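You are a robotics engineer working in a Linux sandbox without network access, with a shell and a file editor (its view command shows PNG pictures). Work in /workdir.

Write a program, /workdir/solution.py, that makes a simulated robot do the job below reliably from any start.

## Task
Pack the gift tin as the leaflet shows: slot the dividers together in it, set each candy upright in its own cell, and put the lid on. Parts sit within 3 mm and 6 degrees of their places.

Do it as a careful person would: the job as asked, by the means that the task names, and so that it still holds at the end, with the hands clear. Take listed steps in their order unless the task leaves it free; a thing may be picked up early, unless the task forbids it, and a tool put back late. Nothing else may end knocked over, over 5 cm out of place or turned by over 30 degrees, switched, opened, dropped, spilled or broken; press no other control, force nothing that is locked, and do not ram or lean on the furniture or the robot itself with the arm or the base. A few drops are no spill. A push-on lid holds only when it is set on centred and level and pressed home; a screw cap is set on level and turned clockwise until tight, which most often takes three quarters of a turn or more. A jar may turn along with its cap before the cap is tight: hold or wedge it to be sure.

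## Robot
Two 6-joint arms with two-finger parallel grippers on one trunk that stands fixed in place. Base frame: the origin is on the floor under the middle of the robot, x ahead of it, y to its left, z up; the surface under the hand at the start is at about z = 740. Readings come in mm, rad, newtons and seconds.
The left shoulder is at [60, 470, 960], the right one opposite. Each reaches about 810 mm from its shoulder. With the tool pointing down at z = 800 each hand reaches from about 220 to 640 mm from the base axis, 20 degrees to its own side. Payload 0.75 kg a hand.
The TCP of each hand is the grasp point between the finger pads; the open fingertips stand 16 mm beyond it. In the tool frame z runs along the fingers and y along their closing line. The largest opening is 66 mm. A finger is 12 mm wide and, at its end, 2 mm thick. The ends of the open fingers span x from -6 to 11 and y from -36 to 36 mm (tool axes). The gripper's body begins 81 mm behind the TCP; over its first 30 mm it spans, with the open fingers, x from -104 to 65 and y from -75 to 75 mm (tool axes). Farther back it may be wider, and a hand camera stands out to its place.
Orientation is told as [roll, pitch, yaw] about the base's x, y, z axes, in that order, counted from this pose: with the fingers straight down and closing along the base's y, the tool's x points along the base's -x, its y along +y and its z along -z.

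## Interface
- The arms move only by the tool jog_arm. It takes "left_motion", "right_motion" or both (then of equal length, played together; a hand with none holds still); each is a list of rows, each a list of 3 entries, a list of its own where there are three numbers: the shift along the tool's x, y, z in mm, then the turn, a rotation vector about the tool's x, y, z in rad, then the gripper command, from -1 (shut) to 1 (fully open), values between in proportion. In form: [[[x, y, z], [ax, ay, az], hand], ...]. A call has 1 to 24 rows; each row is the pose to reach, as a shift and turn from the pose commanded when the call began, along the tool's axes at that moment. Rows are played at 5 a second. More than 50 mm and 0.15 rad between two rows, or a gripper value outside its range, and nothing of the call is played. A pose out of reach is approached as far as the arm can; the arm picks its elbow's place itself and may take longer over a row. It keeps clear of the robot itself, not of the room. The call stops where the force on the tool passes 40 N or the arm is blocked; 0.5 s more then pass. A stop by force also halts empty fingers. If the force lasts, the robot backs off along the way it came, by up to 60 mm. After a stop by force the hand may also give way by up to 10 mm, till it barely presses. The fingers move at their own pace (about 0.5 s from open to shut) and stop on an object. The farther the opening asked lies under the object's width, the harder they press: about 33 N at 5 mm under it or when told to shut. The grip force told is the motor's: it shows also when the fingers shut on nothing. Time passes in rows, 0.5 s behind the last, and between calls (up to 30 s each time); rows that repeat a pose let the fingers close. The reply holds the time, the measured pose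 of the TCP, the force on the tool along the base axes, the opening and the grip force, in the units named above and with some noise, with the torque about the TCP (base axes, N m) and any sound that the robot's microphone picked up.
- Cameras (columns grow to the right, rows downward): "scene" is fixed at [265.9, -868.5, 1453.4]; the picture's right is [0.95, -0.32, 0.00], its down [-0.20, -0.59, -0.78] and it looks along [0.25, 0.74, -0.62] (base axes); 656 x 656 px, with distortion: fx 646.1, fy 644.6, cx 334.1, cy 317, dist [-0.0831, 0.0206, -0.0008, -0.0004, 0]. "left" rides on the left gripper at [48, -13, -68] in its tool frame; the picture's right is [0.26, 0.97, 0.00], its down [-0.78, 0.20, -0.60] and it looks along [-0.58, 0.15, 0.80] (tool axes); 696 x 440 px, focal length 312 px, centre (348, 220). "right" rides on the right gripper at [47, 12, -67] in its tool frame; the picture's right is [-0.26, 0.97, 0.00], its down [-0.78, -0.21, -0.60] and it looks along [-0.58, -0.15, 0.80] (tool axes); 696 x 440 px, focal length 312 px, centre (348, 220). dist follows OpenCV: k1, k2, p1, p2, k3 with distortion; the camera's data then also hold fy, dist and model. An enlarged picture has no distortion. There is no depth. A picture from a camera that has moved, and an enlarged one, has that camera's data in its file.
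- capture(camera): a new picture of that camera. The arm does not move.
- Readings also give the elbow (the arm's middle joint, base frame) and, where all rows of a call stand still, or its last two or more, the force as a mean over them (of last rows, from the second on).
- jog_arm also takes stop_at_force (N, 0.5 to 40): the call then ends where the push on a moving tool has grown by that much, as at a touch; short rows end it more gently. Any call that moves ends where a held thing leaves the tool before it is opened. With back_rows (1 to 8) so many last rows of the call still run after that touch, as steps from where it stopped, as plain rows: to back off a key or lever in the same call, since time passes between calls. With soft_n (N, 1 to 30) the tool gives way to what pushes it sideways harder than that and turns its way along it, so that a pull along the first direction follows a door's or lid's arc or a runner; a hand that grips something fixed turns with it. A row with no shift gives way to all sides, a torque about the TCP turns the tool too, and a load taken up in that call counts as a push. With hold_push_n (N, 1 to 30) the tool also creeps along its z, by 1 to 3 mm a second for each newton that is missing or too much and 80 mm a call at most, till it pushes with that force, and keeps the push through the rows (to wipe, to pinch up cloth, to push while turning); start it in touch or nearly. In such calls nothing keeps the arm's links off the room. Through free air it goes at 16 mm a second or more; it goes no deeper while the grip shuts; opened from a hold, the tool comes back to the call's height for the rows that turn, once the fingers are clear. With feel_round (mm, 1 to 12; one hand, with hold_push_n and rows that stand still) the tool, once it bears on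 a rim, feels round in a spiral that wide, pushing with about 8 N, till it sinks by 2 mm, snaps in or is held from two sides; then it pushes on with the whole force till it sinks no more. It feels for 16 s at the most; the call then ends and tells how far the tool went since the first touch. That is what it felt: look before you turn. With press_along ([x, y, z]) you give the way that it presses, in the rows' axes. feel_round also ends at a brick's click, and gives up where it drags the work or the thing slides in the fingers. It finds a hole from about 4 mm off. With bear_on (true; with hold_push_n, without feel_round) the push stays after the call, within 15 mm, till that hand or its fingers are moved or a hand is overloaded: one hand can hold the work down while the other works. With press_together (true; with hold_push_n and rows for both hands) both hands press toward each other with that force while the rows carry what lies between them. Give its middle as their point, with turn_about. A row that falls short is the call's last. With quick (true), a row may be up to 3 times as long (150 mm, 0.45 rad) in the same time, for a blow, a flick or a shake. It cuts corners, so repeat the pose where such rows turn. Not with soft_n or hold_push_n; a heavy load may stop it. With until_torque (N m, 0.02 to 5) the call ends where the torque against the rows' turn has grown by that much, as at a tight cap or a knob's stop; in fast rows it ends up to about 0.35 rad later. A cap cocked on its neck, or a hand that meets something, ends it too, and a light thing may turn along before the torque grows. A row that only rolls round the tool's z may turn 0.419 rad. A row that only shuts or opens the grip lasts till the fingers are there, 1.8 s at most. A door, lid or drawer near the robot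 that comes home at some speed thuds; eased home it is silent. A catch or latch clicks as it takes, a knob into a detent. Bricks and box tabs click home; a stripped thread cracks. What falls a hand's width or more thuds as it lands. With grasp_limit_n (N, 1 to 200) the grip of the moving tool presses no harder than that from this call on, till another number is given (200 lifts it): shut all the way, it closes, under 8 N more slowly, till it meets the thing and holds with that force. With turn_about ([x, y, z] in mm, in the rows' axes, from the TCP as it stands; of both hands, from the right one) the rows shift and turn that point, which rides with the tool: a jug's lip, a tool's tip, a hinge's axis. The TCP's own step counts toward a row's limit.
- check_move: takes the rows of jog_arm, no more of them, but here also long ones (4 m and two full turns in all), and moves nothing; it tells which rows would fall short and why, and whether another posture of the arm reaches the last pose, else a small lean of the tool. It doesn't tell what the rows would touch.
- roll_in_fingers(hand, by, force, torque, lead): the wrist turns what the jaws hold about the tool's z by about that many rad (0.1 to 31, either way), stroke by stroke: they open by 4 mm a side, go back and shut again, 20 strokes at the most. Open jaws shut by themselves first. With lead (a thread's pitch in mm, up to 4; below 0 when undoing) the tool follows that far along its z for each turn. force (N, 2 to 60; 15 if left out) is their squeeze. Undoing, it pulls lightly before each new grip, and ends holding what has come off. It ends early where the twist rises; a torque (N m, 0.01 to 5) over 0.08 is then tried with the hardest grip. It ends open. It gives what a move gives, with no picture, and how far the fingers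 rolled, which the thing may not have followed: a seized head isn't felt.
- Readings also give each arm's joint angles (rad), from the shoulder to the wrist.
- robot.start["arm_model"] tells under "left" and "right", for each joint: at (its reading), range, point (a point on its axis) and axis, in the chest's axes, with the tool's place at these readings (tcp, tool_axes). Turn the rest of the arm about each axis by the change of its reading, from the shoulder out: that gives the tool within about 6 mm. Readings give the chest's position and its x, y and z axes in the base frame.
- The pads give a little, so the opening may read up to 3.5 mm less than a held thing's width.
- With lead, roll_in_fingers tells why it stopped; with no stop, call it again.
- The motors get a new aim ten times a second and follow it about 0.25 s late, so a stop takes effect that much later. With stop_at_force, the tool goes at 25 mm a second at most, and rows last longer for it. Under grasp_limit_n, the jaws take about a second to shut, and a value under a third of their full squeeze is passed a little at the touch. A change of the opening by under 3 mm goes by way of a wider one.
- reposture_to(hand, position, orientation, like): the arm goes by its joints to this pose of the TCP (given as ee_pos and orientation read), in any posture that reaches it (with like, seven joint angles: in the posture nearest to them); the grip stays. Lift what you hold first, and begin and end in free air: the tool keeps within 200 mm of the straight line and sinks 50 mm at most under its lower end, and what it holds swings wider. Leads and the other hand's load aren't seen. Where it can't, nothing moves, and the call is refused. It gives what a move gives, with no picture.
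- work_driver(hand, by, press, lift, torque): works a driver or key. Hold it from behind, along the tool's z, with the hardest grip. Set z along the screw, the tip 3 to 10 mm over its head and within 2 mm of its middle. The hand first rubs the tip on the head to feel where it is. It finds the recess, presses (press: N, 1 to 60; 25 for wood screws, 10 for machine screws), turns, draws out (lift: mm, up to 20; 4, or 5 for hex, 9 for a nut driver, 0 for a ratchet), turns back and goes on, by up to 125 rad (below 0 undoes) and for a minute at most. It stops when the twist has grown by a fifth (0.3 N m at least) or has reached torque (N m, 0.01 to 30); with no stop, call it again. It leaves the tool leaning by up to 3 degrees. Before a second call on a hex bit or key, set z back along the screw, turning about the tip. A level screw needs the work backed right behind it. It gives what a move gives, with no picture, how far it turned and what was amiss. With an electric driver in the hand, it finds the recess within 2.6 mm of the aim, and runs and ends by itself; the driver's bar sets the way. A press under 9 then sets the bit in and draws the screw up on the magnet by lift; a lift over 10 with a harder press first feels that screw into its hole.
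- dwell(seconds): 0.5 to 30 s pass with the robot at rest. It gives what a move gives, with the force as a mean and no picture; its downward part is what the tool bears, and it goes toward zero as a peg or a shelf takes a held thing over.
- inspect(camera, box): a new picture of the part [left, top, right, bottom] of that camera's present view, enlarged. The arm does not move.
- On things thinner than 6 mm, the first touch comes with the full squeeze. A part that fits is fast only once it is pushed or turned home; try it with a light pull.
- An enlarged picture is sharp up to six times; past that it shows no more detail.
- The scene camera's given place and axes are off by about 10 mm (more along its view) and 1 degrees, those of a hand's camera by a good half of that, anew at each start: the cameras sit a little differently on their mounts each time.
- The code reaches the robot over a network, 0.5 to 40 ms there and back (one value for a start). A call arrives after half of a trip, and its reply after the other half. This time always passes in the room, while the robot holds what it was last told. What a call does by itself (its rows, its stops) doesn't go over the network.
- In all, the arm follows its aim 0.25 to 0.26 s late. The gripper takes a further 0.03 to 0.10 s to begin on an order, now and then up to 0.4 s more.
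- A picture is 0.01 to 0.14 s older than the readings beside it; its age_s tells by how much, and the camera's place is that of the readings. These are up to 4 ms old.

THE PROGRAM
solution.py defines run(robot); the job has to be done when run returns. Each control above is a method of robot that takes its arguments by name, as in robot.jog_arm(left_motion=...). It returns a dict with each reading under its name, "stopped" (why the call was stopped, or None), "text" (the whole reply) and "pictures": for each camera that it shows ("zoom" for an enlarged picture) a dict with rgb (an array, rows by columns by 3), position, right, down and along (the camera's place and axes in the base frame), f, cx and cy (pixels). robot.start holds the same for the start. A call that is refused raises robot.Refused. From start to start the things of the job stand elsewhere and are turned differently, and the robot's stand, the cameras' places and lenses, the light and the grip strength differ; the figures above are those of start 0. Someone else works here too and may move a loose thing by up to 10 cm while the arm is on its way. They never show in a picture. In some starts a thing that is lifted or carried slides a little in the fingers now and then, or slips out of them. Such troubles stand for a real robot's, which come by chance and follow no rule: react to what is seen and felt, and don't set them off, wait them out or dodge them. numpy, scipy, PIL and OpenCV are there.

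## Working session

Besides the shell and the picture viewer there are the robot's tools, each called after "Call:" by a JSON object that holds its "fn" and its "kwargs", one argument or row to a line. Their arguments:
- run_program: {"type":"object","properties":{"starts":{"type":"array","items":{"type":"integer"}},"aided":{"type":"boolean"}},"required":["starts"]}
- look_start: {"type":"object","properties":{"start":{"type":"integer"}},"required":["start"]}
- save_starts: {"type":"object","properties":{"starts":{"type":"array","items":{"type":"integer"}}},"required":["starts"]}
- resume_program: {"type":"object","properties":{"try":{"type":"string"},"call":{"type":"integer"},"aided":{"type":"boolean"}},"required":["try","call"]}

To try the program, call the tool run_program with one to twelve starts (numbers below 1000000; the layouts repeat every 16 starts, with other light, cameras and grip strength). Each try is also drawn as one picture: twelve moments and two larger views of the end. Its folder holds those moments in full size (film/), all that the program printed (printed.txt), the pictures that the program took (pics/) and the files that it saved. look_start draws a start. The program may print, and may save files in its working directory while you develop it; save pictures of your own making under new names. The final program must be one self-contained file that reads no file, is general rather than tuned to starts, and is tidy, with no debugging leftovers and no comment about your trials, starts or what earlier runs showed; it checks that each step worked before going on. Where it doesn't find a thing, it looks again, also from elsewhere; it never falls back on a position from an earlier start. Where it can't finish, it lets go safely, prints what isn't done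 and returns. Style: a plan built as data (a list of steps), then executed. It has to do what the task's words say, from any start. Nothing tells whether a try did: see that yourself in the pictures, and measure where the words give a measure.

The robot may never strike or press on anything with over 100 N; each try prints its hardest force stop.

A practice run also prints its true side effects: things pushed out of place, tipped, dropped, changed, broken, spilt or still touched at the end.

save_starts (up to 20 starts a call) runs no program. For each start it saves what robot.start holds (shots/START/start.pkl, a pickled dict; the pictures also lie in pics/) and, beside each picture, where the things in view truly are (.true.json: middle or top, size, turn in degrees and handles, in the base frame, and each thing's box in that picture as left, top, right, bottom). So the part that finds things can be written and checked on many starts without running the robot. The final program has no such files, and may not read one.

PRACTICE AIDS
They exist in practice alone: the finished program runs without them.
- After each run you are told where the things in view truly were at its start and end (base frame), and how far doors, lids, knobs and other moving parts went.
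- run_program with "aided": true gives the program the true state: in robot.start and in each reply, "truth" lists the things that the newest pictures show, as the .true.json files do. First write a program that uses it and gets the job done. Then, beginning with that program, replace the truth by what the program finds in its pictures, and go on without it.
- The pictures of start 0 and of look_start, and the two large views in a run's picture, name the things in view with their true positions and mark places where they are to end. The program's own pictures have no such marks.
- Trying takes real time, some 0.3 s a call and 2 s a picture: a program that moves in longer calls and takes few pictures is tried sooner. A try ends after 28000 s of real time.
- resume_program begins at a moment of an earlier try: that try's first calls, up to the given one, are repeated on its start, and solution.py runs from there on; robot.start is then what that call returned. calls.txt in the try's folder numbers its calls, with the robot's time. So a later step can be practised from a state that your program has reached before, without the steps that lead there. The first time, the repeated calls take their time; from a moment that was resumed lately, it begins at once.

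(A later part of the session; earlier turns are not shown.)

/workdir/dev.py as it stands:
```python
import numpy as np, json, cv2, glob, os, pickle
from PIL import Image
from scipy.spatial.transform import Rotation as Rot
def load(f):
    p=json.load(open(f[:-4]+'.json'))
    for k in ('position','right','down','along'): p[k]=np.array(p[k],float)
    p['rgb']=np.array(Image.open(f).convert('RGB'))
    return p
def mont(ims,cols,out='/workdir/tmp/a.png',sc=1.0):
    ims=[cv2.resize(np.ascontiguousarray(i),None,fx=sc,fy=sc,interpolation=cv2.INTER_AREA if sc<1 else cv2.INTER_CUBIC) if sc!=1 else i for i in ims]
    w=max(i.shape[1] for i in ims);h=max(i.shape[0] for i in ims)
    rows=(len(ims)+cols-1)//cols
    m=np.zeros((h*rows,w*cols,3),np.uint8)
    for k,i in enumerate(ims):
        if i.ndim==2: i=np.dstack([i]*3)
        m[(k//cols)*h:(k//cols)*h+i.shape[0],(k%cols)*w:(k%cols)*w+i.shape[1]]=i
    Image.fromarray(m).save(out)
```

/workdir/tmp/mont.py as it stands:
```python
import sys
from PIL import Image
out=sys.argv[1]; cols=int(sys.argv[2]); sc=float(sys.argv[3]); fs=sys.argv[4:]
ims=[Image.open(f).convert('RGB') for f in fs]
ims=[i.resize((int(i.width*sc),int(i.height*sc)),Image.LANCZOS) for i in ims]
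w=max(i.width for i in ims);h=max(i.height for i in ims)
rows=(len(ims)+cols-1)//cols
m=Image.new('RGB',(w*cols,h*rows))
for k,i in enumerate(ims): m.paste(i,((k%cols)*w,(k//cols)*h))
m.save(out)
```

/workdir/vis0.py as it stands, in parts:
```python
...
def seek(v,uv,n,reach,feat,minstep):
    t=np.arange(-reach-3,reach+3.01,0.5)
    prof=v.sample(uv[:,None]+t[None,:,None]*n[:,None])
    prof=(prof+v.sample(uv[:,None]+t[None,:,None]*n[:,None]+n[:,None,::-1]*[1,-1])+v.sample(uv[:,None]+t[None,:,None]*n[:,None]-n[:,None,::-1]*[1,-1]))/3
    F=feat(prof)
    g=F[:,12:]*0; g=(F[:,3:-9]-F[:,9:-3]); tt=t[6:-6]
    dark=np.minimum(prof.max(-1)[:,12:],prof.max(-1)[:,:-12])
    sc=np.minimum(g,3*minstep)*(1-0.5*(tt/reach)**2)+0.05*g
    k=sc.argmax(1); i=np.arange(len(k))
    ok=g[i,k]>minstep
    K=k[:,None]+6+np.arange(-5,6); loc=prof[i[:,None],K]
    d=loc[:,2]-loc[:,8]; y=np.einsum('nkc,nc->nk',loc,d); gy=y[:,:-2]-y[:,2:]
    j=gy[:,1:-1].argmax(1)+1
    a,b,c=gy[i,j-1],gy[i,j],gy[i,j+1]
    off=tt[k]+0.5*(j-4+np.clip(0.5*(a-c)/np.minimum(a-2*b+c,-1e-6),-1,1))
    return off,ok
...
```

View /workdir/tmp/a.png

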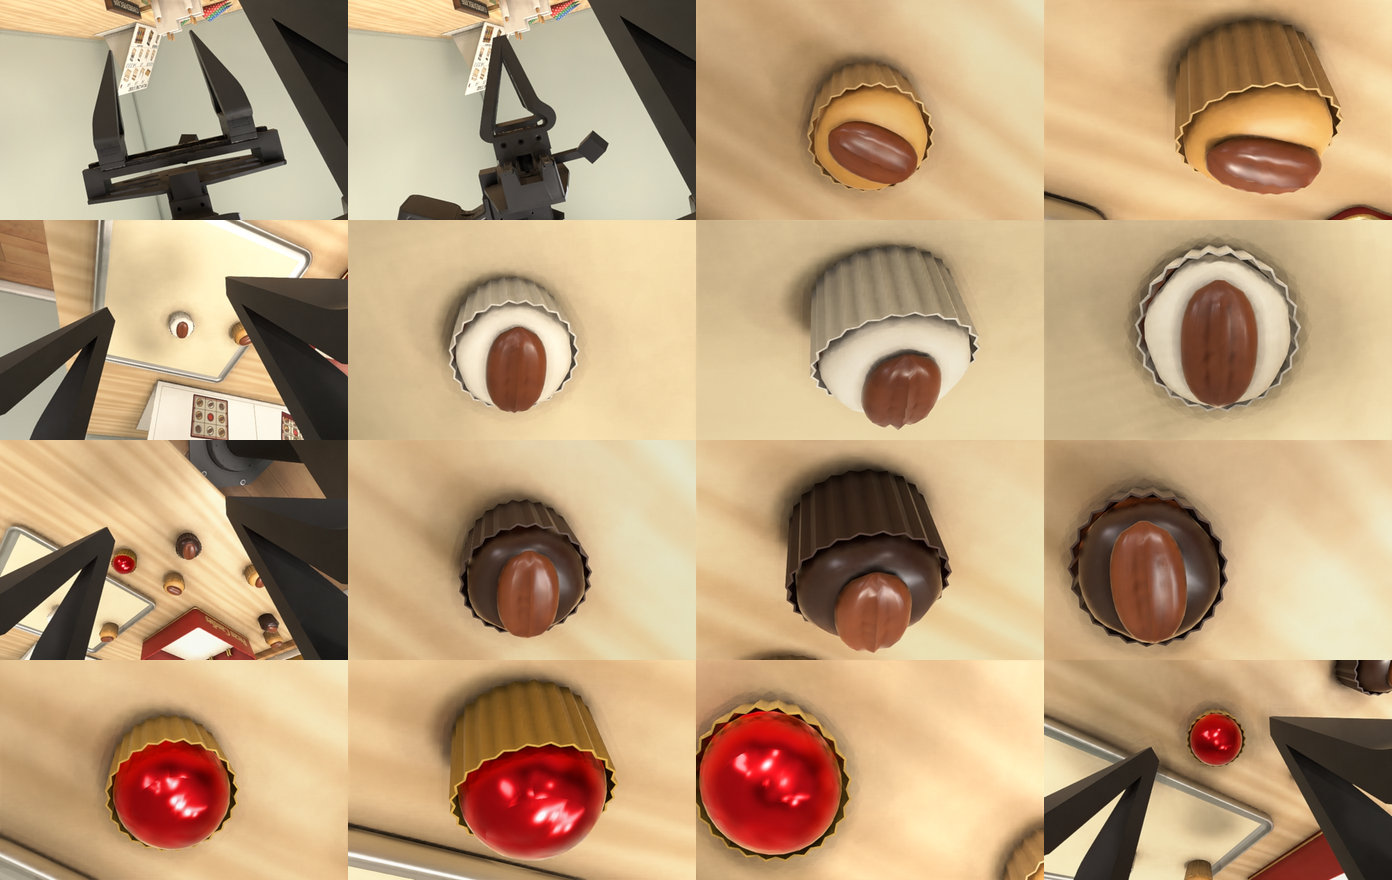

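```bash
cd /workdir; cat tmp/t11.py | head -70; python - <<'E'
import json,pickle,numpy as np
for s in range(16):
    st=pickle.load(open(f'/workdir/shots/{s}/start.pkl','rb'))
    T={}
    for c in ('scene','left','right'):
        for t in json.load(open(f'/workdir/shots/{s}/pics/000_{c}.true.json'))['things']: T[(t['name'],tuple(t['centre']))]=t
    f=lambda n:[(int(t['centre'][0]),int(t['centre'][1]),int(t['yaw'])) for t in T.values() if t['name']==n]
    print(s,'tin',f('gift tin'),'long',f('long divider'),'lid',f('window lid'),'tray',f('candy tray'),np.round(st['left_ee_pos']),np.round(st['right_ee_pos']))
print(set((t['name'],tuple(t['size'])) for t in T.values()))
E
grep -h -o '"name": "divider block"[^}]*' -r shots/*/pics/*.true.json | head -3
```

```text
import sys; sys.path.insert(0,'/workdir')
from dev import *; from kin0 import *
from scipy.optimize import least_squares
np.set_printoptions(precision=2,suppress=True,linewidth=170)
out=pickle.load(open('tmp/cal2.pkl','rb'))
def lines(m):
    # y measured outward from half the opening
    A=m[0:3];A2=np.r_[m[3:5],-10];B=m[5:8];C=m[8:11];C2=np.r_[m[11:13],-35]
    return [(A,A2,.08,1),(B,C,.2,.85),(C,C2,.06,1)]
def pts(m,w):
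    P=[];T=[];O=[]
    for sg in (1,-1):
        for k,(a,b,t0,t1) in enumerate(lines(m)):
            t=np.linspace(t0,t1,14 if k!=1 else 8)[:,None]
            P.append((a+t*(b-a)+[0,w/2,0])*[1,sg,1]);T.append(np.tile((b-a)*[1,sg,1]/np.linalg.norm(b-a),(len(t),1)));O.append(np.tile(np.array([[1,.3,0],[0,-1,.3],[-1,-1,0]][k])*[1,sg,1],(len(t),1)))
    return np.vstack(P),np.vstack(T),np.vstack(O)
G=[]
for s in out:
    for h in ('left','right'):
        E=[e for e in out[s] if e['h']==h]; x=E[0]['x']; M=[inv(e['P'])@e['vT'] for e in E]
        M0=frame(np.median([m[:3,3] for m in M],0),Rot.from_matrix([m[:3,:3] for m in M]).mean().as_matrix())
        Mk=frame(x[12:15])@M0@nudge(np.r_[0,0,0,x[15:18]/57.3])
        G.append(dict(M=Mk,sig=np.array([.5,.5,1.5,.003,.003,.003]),V=[(View(e['pic']),e['r'][h+'_gripper_width']) for e in E[36:42]],n=(s,h)))
g=G[0]; v=g['V'][0][0]
obs=[(66.2,-1,(247.5,111),(246.5,146),(60,111),(111,400)),(66.2,1,(480,169),(464.5,197),(660,268),(513,400)),(32.9,-1,(311,126),(305,160),(74,152),(206,400)),(32.9,1,(427,156),(414,186),(660,272),(447,400))]
m0=np.array([6,2,16,14,13,6,0,16,-6,0,16,-16,6.])
def r0(m):
    o=[]
    for w,sg,B,C,a,c in obs:
        f=lambda p:v.px(apply(inv(g['M']),(p+[0,w/2,0])*[1,sg,1]))
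        L=lines(m); o+=list(f(L[1][0])-B)+list(f(L[1][1])-C)
        for l,q in ((L[0],a),(L[0],B),(L[2],c)):
            p0,p1=f(l[0]),f(l[1]);d=(p1-p0)/np.linalg.norm(p1-p0);o.append(d[0]*(q[1]-p0[1])-d[1]*(q[0]-p0[0]))
    return np.r_[o,(m-m0)*.05]
m=least_squares(r0,m0).x;print(m,r0(m).std())
lum=lambda a:-np.log(a.sum(-1)+40)
X=np.zeros((len(G),6))
for reach in (14,8,4,3):
    D=[]
    for k,g in enumerate(G):
        for v,w in g['V']:
            P,T,O=pts(m,w); uv,n=normals(v,inv(g['M']@nudge(X[k])),P,P+O,T)
            off,ok=seek(v,uv,n,reach,lum,0.4); ok&=(uv>4).all(1)&(uv<[690,435]).all(1)
            D.append((k,v,w,uv+off[:,None]*n,n,ok))
    def res(x):
        mm=x[:13];XX=x[13:].reshape(-1,6)
        return np.concatenate([((v.px(apply(inv(G[k]['M']@nudge(XX[k])),pts(mm,w)[0]))-e)*n).sum(1)[ok] for k,v,w,e,n,ok in D]+[XX[k]/g['sig']*.5 for k,g in enumerate(G)]+[(mm-m0)*.05,[(mm[2]-mm[7])*3,(mm[5]-mm[0])*1]])
    r=least_squares(res,np.r_[m,X.ravel()],loss='soft_l1',f_scale=.4,x_scale='jac',max_nfev=12);m=r.x[:13];X=r.x[13:].reshape(-1,6)
    print(reach,m,np.median(abs(r.fun))*1.48)
for k,g in enumerate(G): print(g['n'],diff(g['M']@nudge(X[k]),g['M'])*[1,1,1,57,57,57],(g['M']@nudge(X[k]))[:3,3])
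pickle.dump({g['n']:g['M']@nudge(X[k]) for k,g in enumerate(G)},open('tmp/mounts.pkl','wb'))
0 tin [(433, -62, -175)] long [(391, 199, 26), (427, 127, 26)] lid [(630, 202, -90)] tray [(475, -370, -90)] [ 279.   82. 1085.] [ 434. -346. 1000.]
1 tin [(548, -97, 2)] long [(389, 150, 1), (390, 70, 1)] lid [(664, 194, 143)] tray [] [353.  25. 955.] [ 412. -285. 1057.]
2 tin [(392, -86, 18)] long [(377, 171, 5), (384, 91, 5)] lid [(610, 182, -89)] tray [(385, -367, -85)] [ 285.   57. 1080.] [ 435. -307.  992.]
3 tin [(532, 3, 137)] long [(380, 281, -14), (361, 204, -14)] lid [(675, 286, 121)] tray [(469, -304, -91)] [ 284.   61. 1046.] [ 388. -246. 1021.]
4 tin [(554, 30, -177)] long [(396, 324, 14), (416, 247, 14)] lid [(640, 314, 172)] tray [(425, -220, -90)] [ 331.  128. 1045.] [ 354. -222. 1068.]
5 tin [(494, 69, -93)] long [(391, 340, -6), (382, 261, -6)] lid [(633, 359, -79)] tray [] [ 271.  104. 1067.] [ 275.  -93. 1076.]
6 tin [(568, -16, 3)] long [(362, 222, 5), (369, 142, 5)] lid [(657, 317, 35)] tray [] [ 346.   77. 1019.] [ 417. -374. 1065.]
7 tin [(561, 142, -180)] long [(410, 367, -20), (383, 292, -20)] lid [(734, 407, -4)] tray [(473, -169, -90)] [ 351.  227. 1029.] [344. -83. 988.]
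8 tin [(512, 25, 178)] long [(391, 305, 17), (415, 229, 17)] lid [(631, 304, -102)] tray [] [349.  57. 978.] [ 322. -267. 1063.]
9 tin [(478, -34, -15)] long [(396, 224, -6), (388, 145, -6)] lid [(627, 243, 170)] tray [(414, -305, -106)] [ 340.   99. 1013.] [ 377. -273. 1013.]
10 tin [(594, 73, -168)] long [(417, 359, -5), (410, 279, -5)] lid [(734, 319, -114)] tray [] [383. 169. 991.] [ 272.  -99. 1072.]
11 tin [(511, 110, -169)] long [(371, 339, -10), (357, 260, -10)] lid [(643, 397, -78)] tray [(475, -170, -90)] [ 262.  125. 1074.] [ 324. -143. 1008.]
12 tin [(547, 132, -86)] long [(410, 377, -11), (395, 298, -11)] lid [(689, 352, 91)] tray [(475, -170, -90)] [ 321.  150. 1027.] [ 363. -208.  984.]
13 tin [(415, 40, -136)] long [(389, 290, -2), (386, 210, -2)] lid [(655, 314, 60)] tray [(477, -260, -91)] [ 348.   70. 1031.] [ 350. -230. 1058.]
14 tin [(615, 142, -89)] long [(368, 266, 18), (394, 190, 18)] lid [(601, 393, 88)] tray [] [ 361.  210. 1018.] [ 344.  -81. 1029.]
15 tin [(487, 121, 0)] long [(367, 393, -9), (354, 314, -9)] lid [(647, 397, -9)] tray [(475, -170, -90)] [ 355.  222. 1067.] [ 336. -109.  978.]
{('candy tray', (235.0, 235.0, 9.0)), ('long divider', (174.0, 2.0, 20.0)), ('pecan praline', (35.0, 35.0, 30.0)), ('short divider', (158.0, 2.0, 20.0)), ('window lid', (188.0, 172.0, 38.0)), ('pecan chocolate', (35.0, 35.0, 30.0)), ('foil truffle', (35.0, 35.0, 30.0)), ('divinity candy', (35.0, 35.0, 30.0)), ('gift tin', (182.0, 166.0, 42.0))}
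"name": "divider block", "centre": [390.0, 130.0, 747.0], "size": [150.0, 190.0, 14.0], "yaw": -89.0, "tilt": 0, "foot_top_z": [740.0, 754.0], "box": [340, 0, 587, 226]
"name": "divider block", "centre": [390.0, 130.0, 747.0], "size": [150.0, 190.0, 14.0], "yaw": -89.0, "tilt": 0, "foot_top_z": [740.0, 754.0]
"name": "divider block", "centre": [390.0, 130.0, 747.0], "size": [150.0, 190.0, 14.0], "yaw": -89.0, "tilt": 0, "foot_top_z": [740.0, 754.0], "box": [219, 239, 314, 293]
```

```bash
cd /workdir; df -h . | tail -1; du -sh runs; python - <<'E'
import json,pickle,numpy as np
for s in range(16):
    st=pickle.load(open(f'/workdir/shots/{s}/start.pkl','rb'))
    if s==0:
        print(st.keys()); print(st['arm_model']['left']); print({k:v for k,v in st['pictures']['left'].items() if k!='rgb'})
    print(s,st['chest position'],[st['arm_model'][h]['joints'][1]['point'] for h in ('left','right')] if 'joints' in st['arm_model']['left'] else '')
E
cat runs/005_start13/pics/006_left.json runs/005_start13/pics/008_zoom.json; python tmp/mont.py tmp/a.png 3 0.6 $(ls runs/005_start13/pics/0{55,57,58,60,63,66}_*.png)
```

```text
/dev/vda        252G  2.4G   79G   3% /
467M	runs
dict_keys(['stopped', 'text', 'clock', 'left_ee_pos', 'left_orientation', 'left_wrist_force', 'left_wrist_torque', 'left_gripper_width', 'left_grasp_force', 'left_joint angles', 'left_elbow', 'right_ee_pos', 'right_orientation', 'right_wrist_force', 'right_wrist_torque', 'right_gripper_width', 'right_grasp_force', 'right_joint angles', 'right_elbow', 'chest position', 'chest axes', 'pictures', 'arm_model'])
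{'at': [1.05749, 0.33458, 0.0, 1.03044, 0.00087, 1.78949, 1.05627], 'range': [[-3.05433, 3.05433], [-1.81514, 1.22173], [0.0, 0.0], [0.03491, 3.10669], [-3.05433, 3.05433], [-1.8326, 2.19911], [-3.05433, 3.05433]], 'point': [[60.0, 470.0, -48.0], [60.0, 470.0, 0.0], [60.0, 470.0, 0.0], [136.0, 335.2, 263.8], [232.1, 164.6, 304.7], [280.2, 79.4, 325.1], [279.5, 80.5, 220.4]], 'axis': [[0.0, 0.0, -1.0], [0.8711, 0.491, 0.0], [0.0, 0.0, 0.0], [0.8711, 0.491, 0.0], [-0.4807, 0.8527, -0.2044], [0.8712, 0.4909, -0.0008], [0.007, -0.0109, 0.9999]], 'slides': [False, False, False, False, False, False, False], 'tcp': [278.9, 81.5, 125.4], 'tool_axes': [[-1.0, 0.0005, 0.0062], [0.0006, 0.9999, 0.0109], [-0.0062, 0.0109, -0.9999]]}
{'position': array([ 232. ,   69.2, 1153.6]), 'right': array([-0.2543,  0.967 ,  0.0104]), 'down': array([0.7795, 0.1986, 0.594 ]), 'along': array([ 0.5724,  0.1592, -0.8043]), 'f': 311.8, 'cx': 348.0, 'cy': 220.0, 'age_s': 0.095}
0 [-0.1, 0.1, 960.0] 
1 [0.2, -0.0, 960.2] 
2 [0.1, -0.1, 960.1] 
3 [0.1, -0.1, 959.8] 
4 [0.1, 0.2, 960.0] 
5 [0.1, -0.0, 960.0] 
6 [0.2, 0.1, 960.0] 
7 [-0.2, 0.1, 960.0] 
8 [-0.0, -0.2, 960.0] 
9 [0.1, 0.0, 960.3] 
10 [0.1, -0.1, 960.0] 
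11 [0.1, -0.1, 960.0] 
12 [-0.0, -0.0, 960.0] 
13 [0.0, -0.1, 959.9] 
14 [0.1, 0.1, 960.1] 
15 [0.0, -0.1, 959.9] 
{"position": [359.4, -27.4, 932.6], "right": [-0.8537, 0.5207, -0.0047], "down": [0.4161, 0.6875, 0.5952], "along": [0.3131, 0.5062, -0.8036], "f": 311.8, "cx": 348.0, "cy": 220.0, "age_s": 0.106}{"position": [359.4, -27.4, 932.6], "right": [-0.8537, 0.5207, -0.0047], "down": [0.4161, 0.6875, 0.5952], "along": [0.3131, 0.5062, -0.8036], "f": 902.6, "cx": 342.2, "cy": 231.6, "age_s": 0.123}
```

View /workdir/tmp/a.png

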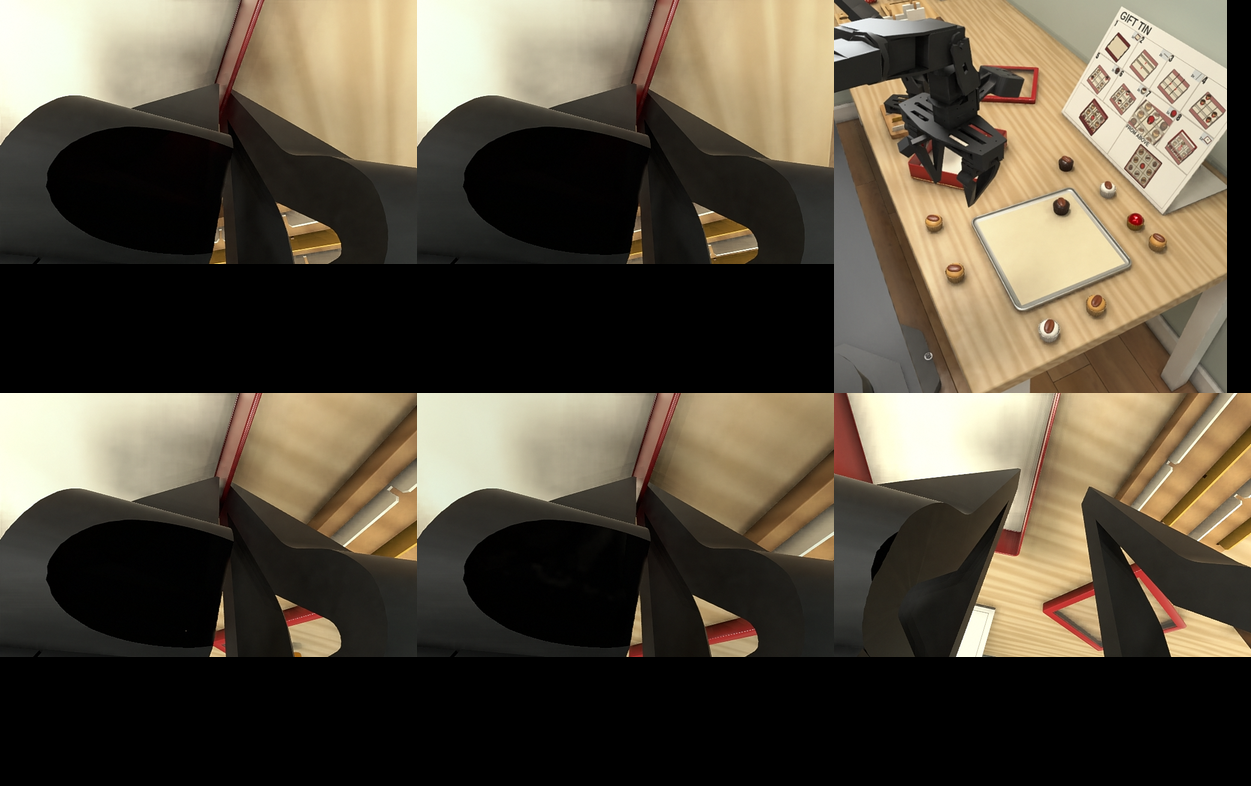

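```bash
mkdir -p /workdir/src; cd /workdir/src; cat > p1_geometry.py <<'E'
"""Pack the gift tin: slot the dividers, set the nine candies, press the lid on.

The joint readings of these arms are some degrees off, so each arm first calibrates itself from
pictures of the tin.  Every part is then measured again just before it is gripped, in the hand
and after it is set down.  Lengths are in mm and angles in rad; a pose is a 4 x 4 matrix.
"""
import itertools
import math
from dataclasses import dataclass, field

import cv2
import numpy as np
from numpy.linalg import inv, norm

DEG = math.pi / 180
TABLE = 740.0


class Trouble(Exception):
    """An action did not come out as planned."""


# ---------------------------------------------------------------------------------- geometry

def rotv(vector):
    return cv2.Rodrigues(np.asarray(vector, float))[0]


def spin(axis, angle):
    """Rotation about one of the coordinate axes."""
    i, j = (axis + 1) % 3, (axis + 2) % 3
    R = np.eye(3)
    R[i, i] = R[j, j] = math.cos(angle)
    R[j, i] = math.sin(angle)
    R[i, j] = -R[j, i]
    return R


def frame(position=(0, 0, 0), rotation=None):
    T = np.eye(4)
    T[:3, 3] = position
    if rotation is not None:
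        T[:3, :3] = rotation
    return T


def flat(x, y, z, yaw=0.0):
    return frame((x, y, z), spin(2, yaw))


def nudge(motion):
    """Pose from a shift and a rotation vector; twist is its inverse."""
    return frame(motion[:3], rotv(motion[3:]))


def twist(T):
    return np.r_[T[:3, 3], cv2.Rodrigues(T[:3, :3])[0].ravel()]


def gap(A, B):
    """Shift and turn that lead from B to A, along the base axes."""
    return twist(frame(A[:3, 3] - B[:3, 3], A[:3, :3] @ B[:3, :3].T))


def blend(A, B, share):
    step = gap(B, A) * share
    return frame(A[:3, 3] + step[:3], rotv(step[3:]) @ A[:3, :3])


def apply(T, points):
    return np.asarray(points, float) @ T[:3, :3].T + T[:3, 3]


def unit(vectors):
    return vectors / (norm(vectors, axis=-1, keepdims=True) + 1e-12)


def yaw_of(T):
    return math.atan2(T[1, 0], T[0, 0])


def tilt_of(T):
    return math.acos(min(1.0, T[2, 2]))


def levelled(T, z=None):
    return flat(T[0, 3], T[1, 3], T[2, 3] if z is None else z, yaw_of(T))


def raised(T, height):
    return frame((0, 0, height)) @ T


def apart(A, B):
    """Horizontal distance of two poses."""
    return norm(A[:2, 3] - B[:2, 3])


def corners(xs, ys, zs):
    return np.array(list(itertools.product(xs, ys, zs)), float)


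def pointing_down(yaw, lean=0.0, sway=0.0):
    """Tool axes: fingers down and leaning towards the heading yaw, the camera behind them."""
    return spin(2, yaw) @ spin(1, -lean) @ spin(0, sway) @ np.diag([-1.0, 1.0, -1.0])


def slopes(function, x, steps):
    """Value and Jacobian of a function by forward differences."""
    value = function(x)
    return value, np.column_stack([(function(x + d) - value) / d.sum() for d in np.diag(steps)])


E
cat > p2_arm.py <<'E'
# -------------------------------------------------------------------------------------- arms

UPPER_ARM, ELBOW_OFFSET, FOREARM, HAND = 300.0, 60.0, 300.0, 200.5
FLANGE = np.array([[0, 0, 1.0], [0, 1, 0], [-1, 0, 0]])
JOINT_LOW = np.array([-2.9, -0.9, 0.42, -1.45, 0.33, -2.93])
JOINT_HIGH = np.array([2.9, 1.19, 2.75, 1.45, 2.1, 2.93])
FULL_OPENING = 66.0
TIP = 17.5      # how far the fingertips stand beyond the tool point

# Calibration: joint offsets, sag of shoulder and elbow, base shift, link lengths, camera mount.
CALIBRATION_SPREAD = np.r_[[2.5 * DEG] * 6, [0.5 * DEG] * 2, [4.0] * 3, [1.5] * 2,
                           [5.0] * 3, [0.7 * DEG] * 3]
POSE_STEPS = np.array([0.01] * 3 + [1e-4] * 3)

# Cross-sections of a finger: tool z, least and greatest x, inner and outer face from the pad.
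FINGER = np.array([[TIP, -4.5, 5.7, 0, 2], [-10, -14.5, 11.5, 0, 14.2], [-35, -23.5, 17, 3, 22],
                   [-45, -30, 24, 4, 24], [-62, -30, 24, 4, 24]])


def finger_points(opening, sign, levels):
    x0, x1, y0, y1 = (np.interp(-levels, -FINGER[:, 0], FINGER[:, k]) for k in range(1, 5))
    return np.vstack([np.column_stack([x, sign * (opening / 2 + y), levels])
                      for x in (x0, (x0 + x1) / 2, x1) for y in (y0, y1)])


def hand_points(opening):
    """Points on the fingers, the camera and the gripper's body, in the tool frame."""
    levels = np.r_[np.arange(TIP, -22, -2.5), -28, -35, -45, -62]
    return np.vstack([finger_points(opening, 1, levels), finger_points(opening, -1, levels),
                      corners((40, 56, 72), (-27, 0, 27), (-58, -90)),
                      corners(np.linspace(-104, 65, 6), np.linspace(-75, 75, 5), (-81, -150))])


def forward(q, stretch=(0, 0)):
    """Tool pose relative to the shoulder."""
    R = spin(2, q[0]) @ spin(1, q[1])
    elbow = R @ (ELBOW_OFFSET, 0, UPPER_ARM + stretch[0])
    R = R @ spin(1, q[2] - math.pi / 2)
    wrist = elbow + R[:, 0] * (FOREARM + stretch[1])
    R = R @ spin(0, q[3]) @ spin(1, q[4]) @ spin(0, q[5]) @ FLANGE
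    return frame(wrist + R[:, 2] * HAND, R)


def inverse(T, stretch=(0, 0)):
    """Joint angles, elbow up, for a tool pose relative to the shoulder; stretched if too far."""
    x, y, z = T[:3, 3] - HAND * T[:3, 2]
    upper, fore = math.hypot(ELBOW_OFFSET, UPPER_ARM + stretch[0]), FOREARM + stretch[1]
    crook = math.atan2(ELBOW_OFFSET, UPPER_ARM + stretch[0])
    span = min(max(math.sqrt(x * x + y * y + z * z), 50), upper + fore - 1e-6)
    waist = math.atan2(y, x)
    shoulder = (math.atan2(math.hypot(x, y), z) - crook
                - math.acos((upper ** 2 + span ** 2 - fore ** 2) / (2 * upper * span)))
    elbow = crook + math.pi - math.acos((upper ** 2 + fore ** 2 - span ** 2) / (2 * upper * fore))
    M = (spin(2, waist) @ spin(1, shoulder + elbow - math.pi / 2)).T @ T[:3, :3] @ FLANGE.T
    return np.array([waist, shoulder, elbow, math.atan2(M[1, 0], -M[2, 0]),
                     math.acos(min(1.0, M[0, 0])), math.atan2(M[0, 1], M[0, 2])])


def deflection(q, calibration):
    """How far the joints truly stand from their readings."""
    elbow, wrist = math.sin(q[1] + 0.2), math.sin(q[1] + q[2])
    sag = calibration[6:8] * (elbow + 0.6 * wrist, wrist)
    return calibration[:6] + (0, sag[0], sag[1], 0, 0, 0)


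class Arm:
    """One arm: its calibrated kinematics, its motions and its camera."""

    def __init__(self, robot, side):
        start = robot.start
        self.robot, self.side = robot, side
        shoulder = np.add(start['arm_model'][side]['point'][1], np.round(start['chest position']))
        self.base = frame(shoulder)
        self.calibration = np.zeros(len(CALIBRATION_SPREAD))
        self.lag_limits = np.array([[3, 25, 6, 4, 3, 4], [3, 10, 4, 4, 3, 4]]) * 0.8e-3
        self.opening = FULL_OPENING
        self.read(start)
        self.command = self.q
        self.mount = inv(self.base @ forward(self.q)) @ camera_pose(start['pictures'][side])

    def read(self, reply):
        roll, pitch, yaw = reply[self.side + '_orientation']
        axes = spin(2, yaw) @ spin(1, pitch) @ spin(0, roll) @ pointing_down(0)
        self.q = inverse(inv(self.base) @ frame(reply[self.side + '_ee_pos'], axes))
        self.width = reply[self.side + '_gripper_width']

    # kinematics

    def tool_at(self, q, calibration=None):
        c = self.calibration if calibration is None else calibration
        return frame(c[8:11]) @ self.base @ forward(q + deflection(q, c), c[11:13])

    def camera_mount(self, calibration=None):
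        return self.mount @ nudge((self.calibration if calibration is None else calibration)[13:])

    def camera_at(self, q, calibration=None):
        return self.tool_at(q, calibration) @ self.camera_mount(calibration)

    @property
    def tool(self):
        return self.tool_at(self.q)

    def joints(self, T):
        """The readings at which the tool truly has this pose."""
        c = self.calibration
        q = true = inverse(frame(-c[8:11] - self.base[:3, 3]) @ T, c[11:13])
        for _ in range(2):
            q = true - deflection(q, c)
        return q

    def slack(self, T):
        """Distance of a pose from the nearest limit of the joints; below zero if out of reach."""
        q = self.joints(T)
        return min((q - JOINT_LOW).min(), (JOINT_HIGH - q).min())

    def bearing(self, point):
        return math.atan2(point[1] - self.base[1, 3], point[0] - self.base[0, 3])

    # motions

    def play(self, commands, **options):
        """Send joint commands as rows of tool poses, at the present opening."""
        poses = [forward(self.command)]
        for q in commands:
            last, step = poses[-1], gap(forward(q), poses[-1])
            count = math.ceil(max(norm(step[:3]) / 48, norm(step[3:]) / 0.145, 0.5))
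            poses += [blend(last, forward(q), k / count) for k in range(1, count + 1)]
        grip = 2 * self.opening / FULL_OPENING - 1
        for k in range(0, len(poses) - 1, 24):
            steps = [twist(inv(poses[k]) @ T).tolist() for T in poses[k + 1:k + 25]]
            rows = [[step[:3], step[3:], grip] for step in steps]
            reply = self.robot.jog_arm(**{self.side + '_motion': rows}, **options)
            self.read(reply)
            if reply['stopped'] or 'out of reach' in reply['text']:
                self.command = self.q
                raise Trouble(f'the {self.side} arm stopped: {reply["stopped"] or "out of reach"}')
        self.command = commands[-1]

    def follow(self, path):
        """Go through joint positions, leading each joint by the lag that friction gives it."""
        lag, commands, moving = self.command - self.q, [], np.zeros(6)
        for last, q in zip([self.q] + path, path):
            moving = np.where(abs(q - last) > 0.002, np.sign(q - last), 0)
            lag = np.select([moving < 0, moving > 0], [-self.lag_limits[0], self.lag_limits[1]], lag)
            commands.append(q + lag)
        self.play(commands)

    def line(self, T, step=20.0):
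        """Move the tool along a straight line."""
        start = self.tool
        way = gap(T, start)
        count = math.ceil(max(norm(way[:3]) / step, norm(way[3:]) / 0.1, 0.5))
        self.follow([self.joints(blend(start, T, k / count)) for k in range(1, count + 1)])

    def settle(self, T, tolerance, tries=6):
        """Close the remaining gap to a pose with small moves of the joints that matter."""
        scale = tolerance * np.array([1, 1, 1.6, 0.016, 0.016, 0.01])
        for attempt in range(tries):
            error, J = slopes(lambda q: gap(self.tool_at(q), T) / scale, self.q, [1e-5] * 6)
            if norm(error) < 1:
                return
            step = -np.linalg.solve(J.T @ J + np.eye(6) / (0.016 * tolerance) ** 2, J.T @ error)
            share = norm(J * step, axis=0)
            lag = self.command - self.q
            lag = np.where(step > 0, np.maximum(lag, 0.85 * self.lag_limits[1]),
                           np.minimum(lag, -0.85 * self.lag_limits[0]))
            push = self.q + lag + step * (0.85 if attempt < 3 else 0.6)
            push = np.where(share >= min(0.45, share.max()), push, self.command)
            self.play([push, push, (push + self.q + step) / 2])

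    def set_opening(self, opening, **options):
        self.opening = opening
        self.play([self.command] * 2, **options)

    # camera

    def look(self, around=None):
        """Take a picture, enlarged round the given points if there are any."""
        camera = self.camera_at(self.q)
        if around is None:
            picture = self.robot.capture(camera=self.side)['pictures'][self.side]
        else:
            box = zoom_box(self.robot.start['pictures'][self.side], apply(inv(camera), around))
            picture = self.robot.inspect(camera=self.side, box=box)['pictures']['zoom']
        self.q = inverse(inv(self.base) @ camera_pose(picture) @ inv(self.mount))
        view = View(picture, self.camera_at(self.q))
        for sign, k in itertools.product((1, -1), range(len(FINGER) - 1)):
            levels = np.linspace(FINGER[k, 0], FINGER[k + 1, 0], 5)
            view.hide(apply(self.tool, finger_points(self.width, sign, levels)), margin=1.5)
        return view


E
cat > p3_vision.py <<'E'
# ------------------------------------------------------------------------------------ vision

def camera_pose(picture):
    u, _, vt = np.linalg.svd(np.column_stack([picture[k] for k in ('right', 'down', 'along')]))
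    return frame(picture['position'], u @ vt)


def zoom_box(picture, points):
    """Part of a camera's view, of the same shape, that holds these points of its own frame."""
    size = np.array(picture['rgb'].shape[1::-1], float)
    pixels = picture['f'] * points[:, :2] / np.maximum(points[:, 2:], 1)
    pixels = np.clip(pixels + (picture['cx'], picture['cy']), 0, size)
    extent = size * np.clip((np.ptp(pixels, axis=0) / size).max(), 0.2, 1)
    low = np.clip((pixels.min(0) + pixels.max(0) - extent) / 2, 0, size - extent)
    return [int(v) for v in np.r_[low, low + extent]]


def redness(rgb):
    return (rgb[..., 0] - 2 * rgb[..., 1] + rgb[..., 2]) / (rgb.sum(-1) + 30)


def yellowness(rgb):
    return (rgb[..., 1] - rgb[..., 2]) / (rgb.sum(-1) + 30)


def darkness(rgb):
    return -np.log(rgb.sum(-1) + 40)


def ramp(values, low, high):
    """-1 at low, 1 at high."""
    return np.clip(2 * (values - low) / (high - low) - 1, -1, 1)


class View:
    """A picture, the true pose of its camera and a mask of what is not hidden in it."""

    def __init__(self, picture, pose):
        self.rgb = picture['rgb'].astype(np.float32)
        self.pose, self.f = pose, float(picture['f'])
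        self.centre = np.array([picture['cx'], picture['cy']]) - 0.5
        self.clear = np.pad(np.ones(np.subtract(self.rgb.shape[:2], 4), np.uint8), 2)

    def depth(self, points):
        return (points - self.pose[:3, 3]) @ self.pose[:3, 2]

    def pixels(self, points):
        local = (points - self.pose[:3, 3]) @ self.pose[:3, :3]
        return self.centre + self.f * local[..., :2] / np.maximum(local[..., 2:], 1)

    def colour(self, pixels):
        return cv2.remap(self.rgb, pixels.astype(np.float32), None, cv2.INTER_LINEAR,
                         borderMode=cv2.BORDER_REPLICATE)

    def shows(self, pixels):
        return cv2.remap(self.clear, pixels.astype(np.float32), None, cv2.INTER_NEAREST) > 0

    def hide(self, points, margin):
        """Mask out the convex body that these points span."""
        points = points[self.depth(points) > 3]
        if len(points) > 2:
            pad = margin * self.f / self.depth(points).max()
            pixels = self.pixels(points)[:, None] + pad * corners((-1, 1), (-1, 1), [0])[:, :2]
            hull = cv2.convexHull(np.clip(pixels, -2e4, 2e4).reshape(-1, 2).astype(np.int32))
            cv2.fillConvexPoly(self.clear, hull, 0)

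    def from_above(self, area, z, pitch):
        """The level plane at height z as a map (rows along y), and where it is in sight."""
        x, y = np.meshgrid(*(np.arange(low, high, pitch) for low, high in area))
        pixels = self.pixels(np.dstack([x, y, np.full_like(x, z, float)]))
        return self.colour(pixels), self.shows(pixels)


def search(views, pattern, area, yaws, pitch):
    """Best level pose (x, y, yaw) of a pattern in an area, and its score from -1 to 1.

    A pattern is a list of (height, feature, points, weight): at that height the feature,
    a function of the colour, is expected at these points.
    """
    half = math.ceil(max(norm(points, axis=1).max() for _, _, points, _ in pattern) / pitch)
    wide = [(low - half * pitch, high + half * pitch) for low, high in area]
    maps = []
    for z, feature, _, _ in pattern:
        planes = [view.from_above(wide, z, pitch) for view in views]
        total = sum(feature(rgb) * seen for rgb, seen in planes)
        mean = total / np.maximum(sum(seen for _, seen in planes), 1)
        maps.append(cv2.GaussianBlur(mean.astype(np.float32), (0, 0), 0.7))
    best = (-1.0, None)
    for yaw in yaws:
        score = 0
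        for plane, (_, _, points, weight) in zip(maps, pattern):
            cells = np.round(points @ spin(2, yaw)[:2, :2].T / pitch).astype(int) + half
            kernel = np.zeros((2 * half + 1,) * 2, np.float32)
            np.add.at(kernel, (cells[:, 1], cells[:, 0]), weight / len(cells))
            score = score + cv2.matchTemplate(plane, kernel, cv2.TM_CCORR)
        _, top, _, (i, j) = cv2.minMaxLoc(score)
        if top > best[0]:
            best = (top, (area[0][0] + i * pitch, area[1][0] + j * pitch, yaw))
    return best[1], best[0] / sum(abs(weight) for *_, weight in pattern)


def seek(view, pixels, normals, reach, feature, contrast):
    """Offset along each normal at which the feature falls, and whether it does."""
    t = np.arange(-reach - 3, reach + 3.01, 0.5)
    path = pixels[:, None] + t[None, :, None] * normals[:, None]
    beside = normals[:, None, ::-1] * (1, -1)
    profile = sum(view.colour(path + k * beside) for k in (-1, 0, 1)) / 3
    values, rows = feature(profile), np.arange(len(pixels))
    fall = values[:, 3:-9] - values[:, 9:-3]
    best = (np.minimum(fall, 3 * contrast) * (1 - 0.5 * (t[6:-6] / reach) ** 2) + 0.05 * fall).argmax(1)
    window = rows[:, None], best[:, None] + np.arange(1, 12)
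    found = (fall[rows, best] > contrast) & view.shows(path)[window].all(1)
    near = profile[window]
    level = np.einsum('nkc,nc->nk', near, near[:, 2] - near[:, 8])
    slope = level[:, :-2] - level[:, 2:]
    peak = slope[:, 1:-1].argmax(1) + 1
    a, b, c = (slope[rows, peak + k] for k in (-1, 0, 1))
    fine = np.clip(0.5 * (a - c) / np.minimum(a - 2 * b + c, -1e-6), -1, 1)
    return t[6:-6][best] + 0.5 * (peak - 4 + fine), found


def strokes(segments, spacing=4.0):
    """Points, tangents and outward directions along (start, end, outward) segments."""
    rows = []
    for start, end, outward in segments:
        along = np.subtract(end, start)
        for share in np.linspace(0, 1, max(3, int(norm(along) / spacing))):
            rows.append((start + share * along, unit(along), outward))
    return np.array(rows, float).transpose(1, 0, 2)


@dataclass
class Fit:
    pose: np.ndarray
    information: np.ndarray     # about shifts and turns along the pose's own axes
    matched: int                # points of the outline that lie on an edge in the picture
    share: float                # ... as a share of those in sight


def fit(views, guess, outline, spread, reaches):
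    """Move a body until its outline lies on the edges in the pictures.

    outline(view, pose) gives points, tangents and outward directions in the body's frame, the
    feature that falls across them and its least step.  spread is the uncertainty of the guess;
    reaches tell how far, in mm, edges are sought in each round.
    """
    pose, prior = guess, np.diag(1 / np.square(spread))
    for reach in reaches:
        marks = []
        for view in views:
            (points, tangents, outward), feature, contrast = outline(view, pose)
            pixels = view.pixels(apply(pose, points))
            normals = unit(view.pixels(apply(pose, points + tangents)) - pixels)[:, ::-1] * (1, -1)
            side = ((view.pixels(apply(pose, points + outward)) - pixels) * normals).sum(1)
            normals *= np.sign(side)[:, None]
            span = round(np.clip(reach * view.f / view.depth(pose[:3, 3]), 2, 60))
            offsets, found = seek(view, pixels, normals, span, feature, contrast)
            marks.append((view, points, pixels + offsets[:, None] * normals, normals, found,
                          view.shows(pixels[None])[0], np.full(len(found), max(span / 6, 0.5))))
        found, in_sight, slack = (np.concatenate([m[k] for m in marks]) for k in (4, 5, 6))

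        def misses(motion):
            moved = pose @ nudge(motion)
            return np.concatenate([((view.pixels(apply(moved, points)) - edges) * normals).sum(1)
                                   for view, points, edges, normals, *_ in marks])

        for _ in range(4):
            miss, J = slopes(misses, np.zeros(6), POSE_STEPS)
            weights = found / (1 + (miss / slack) ** 2) ** 2 / (4 * slack) ** 2
            information = J.T @ (J * weights[:, None])
            pull = J.T @ (weights * miss) + prior @ twist(inv(guess) @ pose)
            pose = pose @ nudge(-np.linalg.solve(information + prior, pull))
    matched = int((found & (abs(miss) < 2 * slack)).sum())
    return Fit(pose, information, matched, matched / max(1, in_sight.sum()))


def spread_of(shift, height, tilt, turn):
    return np.array([shift, shift, height, tilt * DEG, tilt * DEG, turn * DEG])


def around(T, reach):
    return [(T[k, 3] - reach, T[k, 3] + reach) for k in (0, 1)]


def ring(half_x, half_y):
    """Points round a rectangle."""
    t = np.linspace(-1, 1, 60)
    return np.vstack([np.column_stack(np.broadcast_arrays(*pair)) for s in (-1, 1)
                      for pair in ((t * half_x, s * half_y), (s * half_x, t * half_y))])


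def walls():
    """For each side of a rectangular body: its axis, and a function for an edge along it."""
    for axis, sign in itertools.product((0, 1), (1, -1)):
        def edge(offset, z, half_length, outward, axis=axis, sign=sign):
            order = [axis, 1 - axis, 2]
            return (np.array([sign * offset, -half_length, z])[order],
                    np.array([sign * offset, half_length, z])[order],
                    np.array([sign * outward, 0, 0])[order])
        yield axis, sign, edge


E
cat > p4_parts.py <<'E'
# ------------------------------------------------------------------------- shapes of the parts

TIN, TIN_HEIGHT, TIN_WALL, TIN_FLOOR = (91.0, 83.0), 42.0, 3.0, 4.0
WORK_AREA = ((230, 800), (-600, 520))


def is_red(rgb):
    return ramp(redness(rgb), 0.04, 0.16)


def is_pale(rgb):
    return ramp(yellowness(rgb), 0.1, 0.04)


TIN_PATTERN = [(TABLE + 8, is_red, ring(89.5, 81.5), 1), (TABLE + 37, is_red, ring(89.5, 81.5), 1),
               (TABLE + 23, is_pale, np.vstack([ring(15, 15), ring(35, 30)]), 0.7)]


def tin_outline(view, pose):
    """Edges where the red walls meet the table, the white floor or what lies behind them."""
    eye, segments = (inv(pose) @ view.pose)[:3, 3], []
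    for axis, sign, edge in walls():
        outer, length = TIN[axis], TIN[1 - axis] - 10
        inner = outer - TIN_WALL
        if sign * eye[axis] < inner - 3:
            segments += [edge(outer, TIN_HEIGHT, length, 1), edge(inner, TIN_FLOOR, length, -1)]
        elif sign * eye[axis] > outer + 3:
            segments += [edge(inner, TIN_HEIGHT, length, -1)]
    return strokes(segments), redness, 0.05


def finger_outline(width):
    """Edges of both fingers against the table, in the tool frame."""
    edges = [((6.1, 3.0, TIP - 2.3), (11.5, 14.2, TIP - 28.6), (1, 0.3, 0)),
             ((3.7, 0.05, TIP), (-2.6, 0, TIP - 0.2), (0, -1, 0.3)),
             ((-5.3, 0.3, TIP - 3.4), (-23.5, 5.4, TIP - 53.6), (-1, -1, 0))]
    shift = np.array([[0, width / 2, 0], [0, width / 2, 0], [0, 0, 0]])
    marks = strokes([(edge + shift) * (1, sign, 1) for edge in edges for sign in (1, -1)], 1.5)
    return lambda view, pose: (marks, darkness, 0.4)


E
cat > p5_calibration.py <<'E'
# ------------------------------------------------------------------------------- calibration

def whitener(information, floor):
    """Matrix that turns the error of a measured pose into standard deviations."""
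    covariance = inv(information + np.diag([1e-6] * 3 + [1e-2] * 3)) + np.diag(np.square(floor))
    return np.linalg.cholesky(inv(covariance)).T


class Calibration:
    """Least-squares fit of both arms' errors to their pictures of the tin and their fingers."""

    def __init__(self, arms):
        self.arms = arms
        self.places = []        # x, y and yaw of every place at which the tin was seen
        self.sightings = []     # (arm, place or None, function that gives the misfit)
        self.covariance = np.diag(np.tile(CALIBRATION_SPREAD, len(arms)) ** 2)

    def columns(self, arm):
        size = len(CALIBRATION_SPREAD)
        return np.arange(size) + size * self.arms.index(arm)

    @property
    def tin(self):
        x, y, yaw = self.places[-1]
        return flat(x, y, TABLE, yaw)

    def new_place(self, pose):
        self.places.append(np.array([pose[0, 3], pose[1, 3], yaw_of(pose)]))

    def add_fingers(self, arm, view, seen):
        camera, weigh = inv(seen.pose) @ view.pose, whitener(seen.information, spread_of(.2, .2, .1, .1))
        self.sightings.append(
            (arm, None, lambda x: weigh @ twist(camera @ inv(arm.camera_mount(x)))))

    def add_tin(self, arm, view, seen):
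        q, tin = arm.q, inv(view.pose) @ seen.pose
        weigh = whitener(seen.information, spread_of(0.3, 0.3, 0.1, 0.1))

        def misfit(x):
            place = flat(x[-3], x[-2], TABLE, x[-1])
            return weigh @ twist(inv(arm.camera_at(q, x[:-3]) @ tin) @ place)
        self.sightings.append((arm, len(self.places) - 1, misfit))

    def solve(self, rounds=3):
        """Refit everything; returns the misfit of the latest sighting."""
        known = len(self.arms) * len(CALIBRATION_SPREAD)
        x = np.concatenate([arm.calibration for arm in self.arms] + self.places)
        spread = np.r_[np.tile(CALIBRATION_SPREAD, len(self.arms)), [300, 300, 1] * len(self.places)]
        for _ in range(rounds):
            normal, pull = np.diag(spread ** -2.0), x / spread ** 2 * (np.arange(len(x)) < known)
            for arm, place, misfit in self.sightings:
                used = self.columns(arm)
                if place is not None:
                    used = np.r_[used, known + 3 * place + np.arange(3)]
                error, J = slopes(misfit, x[used], spread[used] * 1e-4)
                weight = 1 / math.sqrt(1 + error @ error / 12)
                normal[np.ix_(used, used)] += weight * J.T @ J
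                pull[used] += weight * J.T @ error
            x = x - np.linalg.solve(normal, pull)
        for arm in self.arms:
            arm.calibration = x[self.columns(arm)]
        self.places, self.covariance = list(x[known:].reshape(-1, 3)), inv(normal)
        return norm(misfit(x[used]))

    def doubt(self, arm, T):
        """How much a picture of the tin from this tool pose would teach."""
        q, used = arm.joints(T), self.columns(arm)
        seen = inv(self.tin) @ arm.camera_at(q)
        _, J = slopes(lambda x: twist(seen @ inv(arm.camera_at(q, x)) @ self.tin),
                      arm.calibration, CALIBRATION_SPREAD * 1e-4)
        J = J / spread_of(0.4, 0.6, 0.2, 0.15)[:, None]
        return np.linalg.slogdet(np.eye(6) + J @ self.covariance[np.ix_(used, used)] @ J.T)[1]


E
cat > ../build.py <<'E'
import sys,glob,os
os.chdir('/workdir')
src=''.join(open(f).read() for f in sorted(glob.glob('src/p*.py')))
open('clean.py','w').write(src.rstrip()+'\n')
tail=''.join(open(f).read()+'\n' for f in sys.argv[1:])
open('solution.py','w').write(src.rstrip()+'\n'+('\n\n'+tail if tail else ''))
E
cd ..; python build.py; cat > tmp/k1.py <<'E'
import sys; sys.path.insert(0,'/workdir')
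from clean import *
from dev import *
np.set_printoptions(precision=3,suppress=True,linewidth=170)
class Rb: pass
for s in range(0,16,3):
    r=Rb(); r.start=pickle.load(open(f'shots/{s}/start.pkl','rb'))
    for h in ('left','right'):
        a=Arm(r,h); print(a.base[:3,3],a.q-np.array(r.start['arm_model'][h]['at'])[[0,1,3,4,5,6]]*([-1,1,1,-1,1,-1] if h=='left' else 1),a.tool[:3,3]-r.start[h+'_ee_pos'],a.mount[:3,3])
out=pickle.load(open('tmp/cal2.pkl','rb')); M=pickle.load(open('tmp/mounts.pkl','rb'))
ims=[]
for h in ('left','right'):
  for e in [e for e in out[13] if e['h']==h and e['tag']=='g'][:6]:
    v=View(e['pic'],frame((0,0,-1.1))@M[(13,h)]); w=e['r'][h+'_gripper_width']
    for sign,k in itertools.product((1,-1),range(len(FINGER)-1)):
        v.hide(finger_points(w,sign,np.linspace(FINGER[k,0],FINGER[k+1,0],5)),1.5)
    f=fit([v],nudge(np.r_[2,-2,3,.01,0,0]),finger_outline(w),spread_of(5,5,.7,.7),(6,4,2,1,.6)); print(w,twist(f.pose),f.matched,f.share)
    im=v.rgb.copy(); im[v.clear==0]=im[v.clear==0]*.7+(0,0,70); ims.append(im.astype(np.uint8))
mont(ims,4,sc=.5)
E
python tmp/k1.py
```

```text
[ 60. 470. 960.] [ 0.001 -0.001 -0.001 -0.     0.002 -0.001] [ 0. -0.  0.] [ 47.476 -11.721 -67.99 ]
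[  60. -470.  960.] [-0.    -0.001 -0.002 -0.     0.003  0.001] [ 0.  0. -0.] [ 47.405  11.533 -66.988]
[ 60. 470. 960.] [-0.    -0.001 -0.001  0.001  0.003 -0.002] [0. 0. 0.] [ 46.505 -13.055 -68.166]
[  60. -470.  960.] [ 0.001 -0.002 -0.001 -0.001  0.001  0.   ] [-0. -0.  0.] [ 48.348  12.922 -67.755]
[ 60. 470. 960.] [-0.    -0.002  0.     0.001  0.001 -0.001] [-0.  0. -0.] [ 46.678 -13.182 -68.238]
[  60. -470.  960.] [ 0.001 -0.001 -0.001 -0.001  0.002  0.001] [-0.  0.  0.] [ 48.155  12.524 -67.872]
[ 60. 470. 960.] [-0.    -0.002 -0.     0.     0.001  0.   ] [0. 0. 0.] [ 48.29  -12.375 -68.422]
[  60. -470.  960.] [-0.    -0.002 -0.     0.     0.002 -0.   ] [0. 0. 0.] [ 46.859  12.412 -67.67 ]
[ 60. 470. 960.] [-0.    -0.001 -0.001  0.001  0.003 -0.002] [ 0. -0.  0.] [ 47.377 -11.688 -68.078]
[  60. -470.  960.] [ 0.001 -0.002 -0.    -0.001  0.001  0.001] [0. 0. 0.] [ 48.052  11.883 -68.075]
[ 60. 470. 960.] [ 0.    -0.001 -0.001 -0.     0.003 -0.001] [ 0. -0. -0.] [ 47.224 -11.782 -67.893]
[  60. -470.  960.] [ 0.    -0.002  0.    -0.     0.001  0.002] [-0. -0.  0.] [ 47.805  11.693 -67.522]
50.1 [ 3.084 -1.219  3.237  0.01  -0.    -0.001] 2 0.046511627906976744
32.9 [ 2.703 -2.195  3.225  0.01   0.     0.   ] 1 0.023255813953488372
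15.7 [ 3.246 -3.314  3.51   0.01  -0.     0.   ] 8 0.17777777777777778
6.0 [ 2.   -2.    3.    0.01  0.    0.  ] 0 0.0
0.0 [ 3.175 -3.289  3.541  0.01   0.     0.   ] 3 0.075
50.0 [ 3.261 -1.622  3.426  0.01  -0.001 -0.   ] 8 0.18604651162790697
33.1 [ 2.   -2.    3.    0.01  0.   -0.  ] 0 0.0
16.8 [ 2.   -2.    3.    0.01  0.   -0.  ] 0 0.0
6.3 [ 2.   -2.    3.    0.01  0.    0.  ] 0 0.0
0.0 [ 2.   -2.    3.    0.01 -0.   -0.  ] 0 0.0
```

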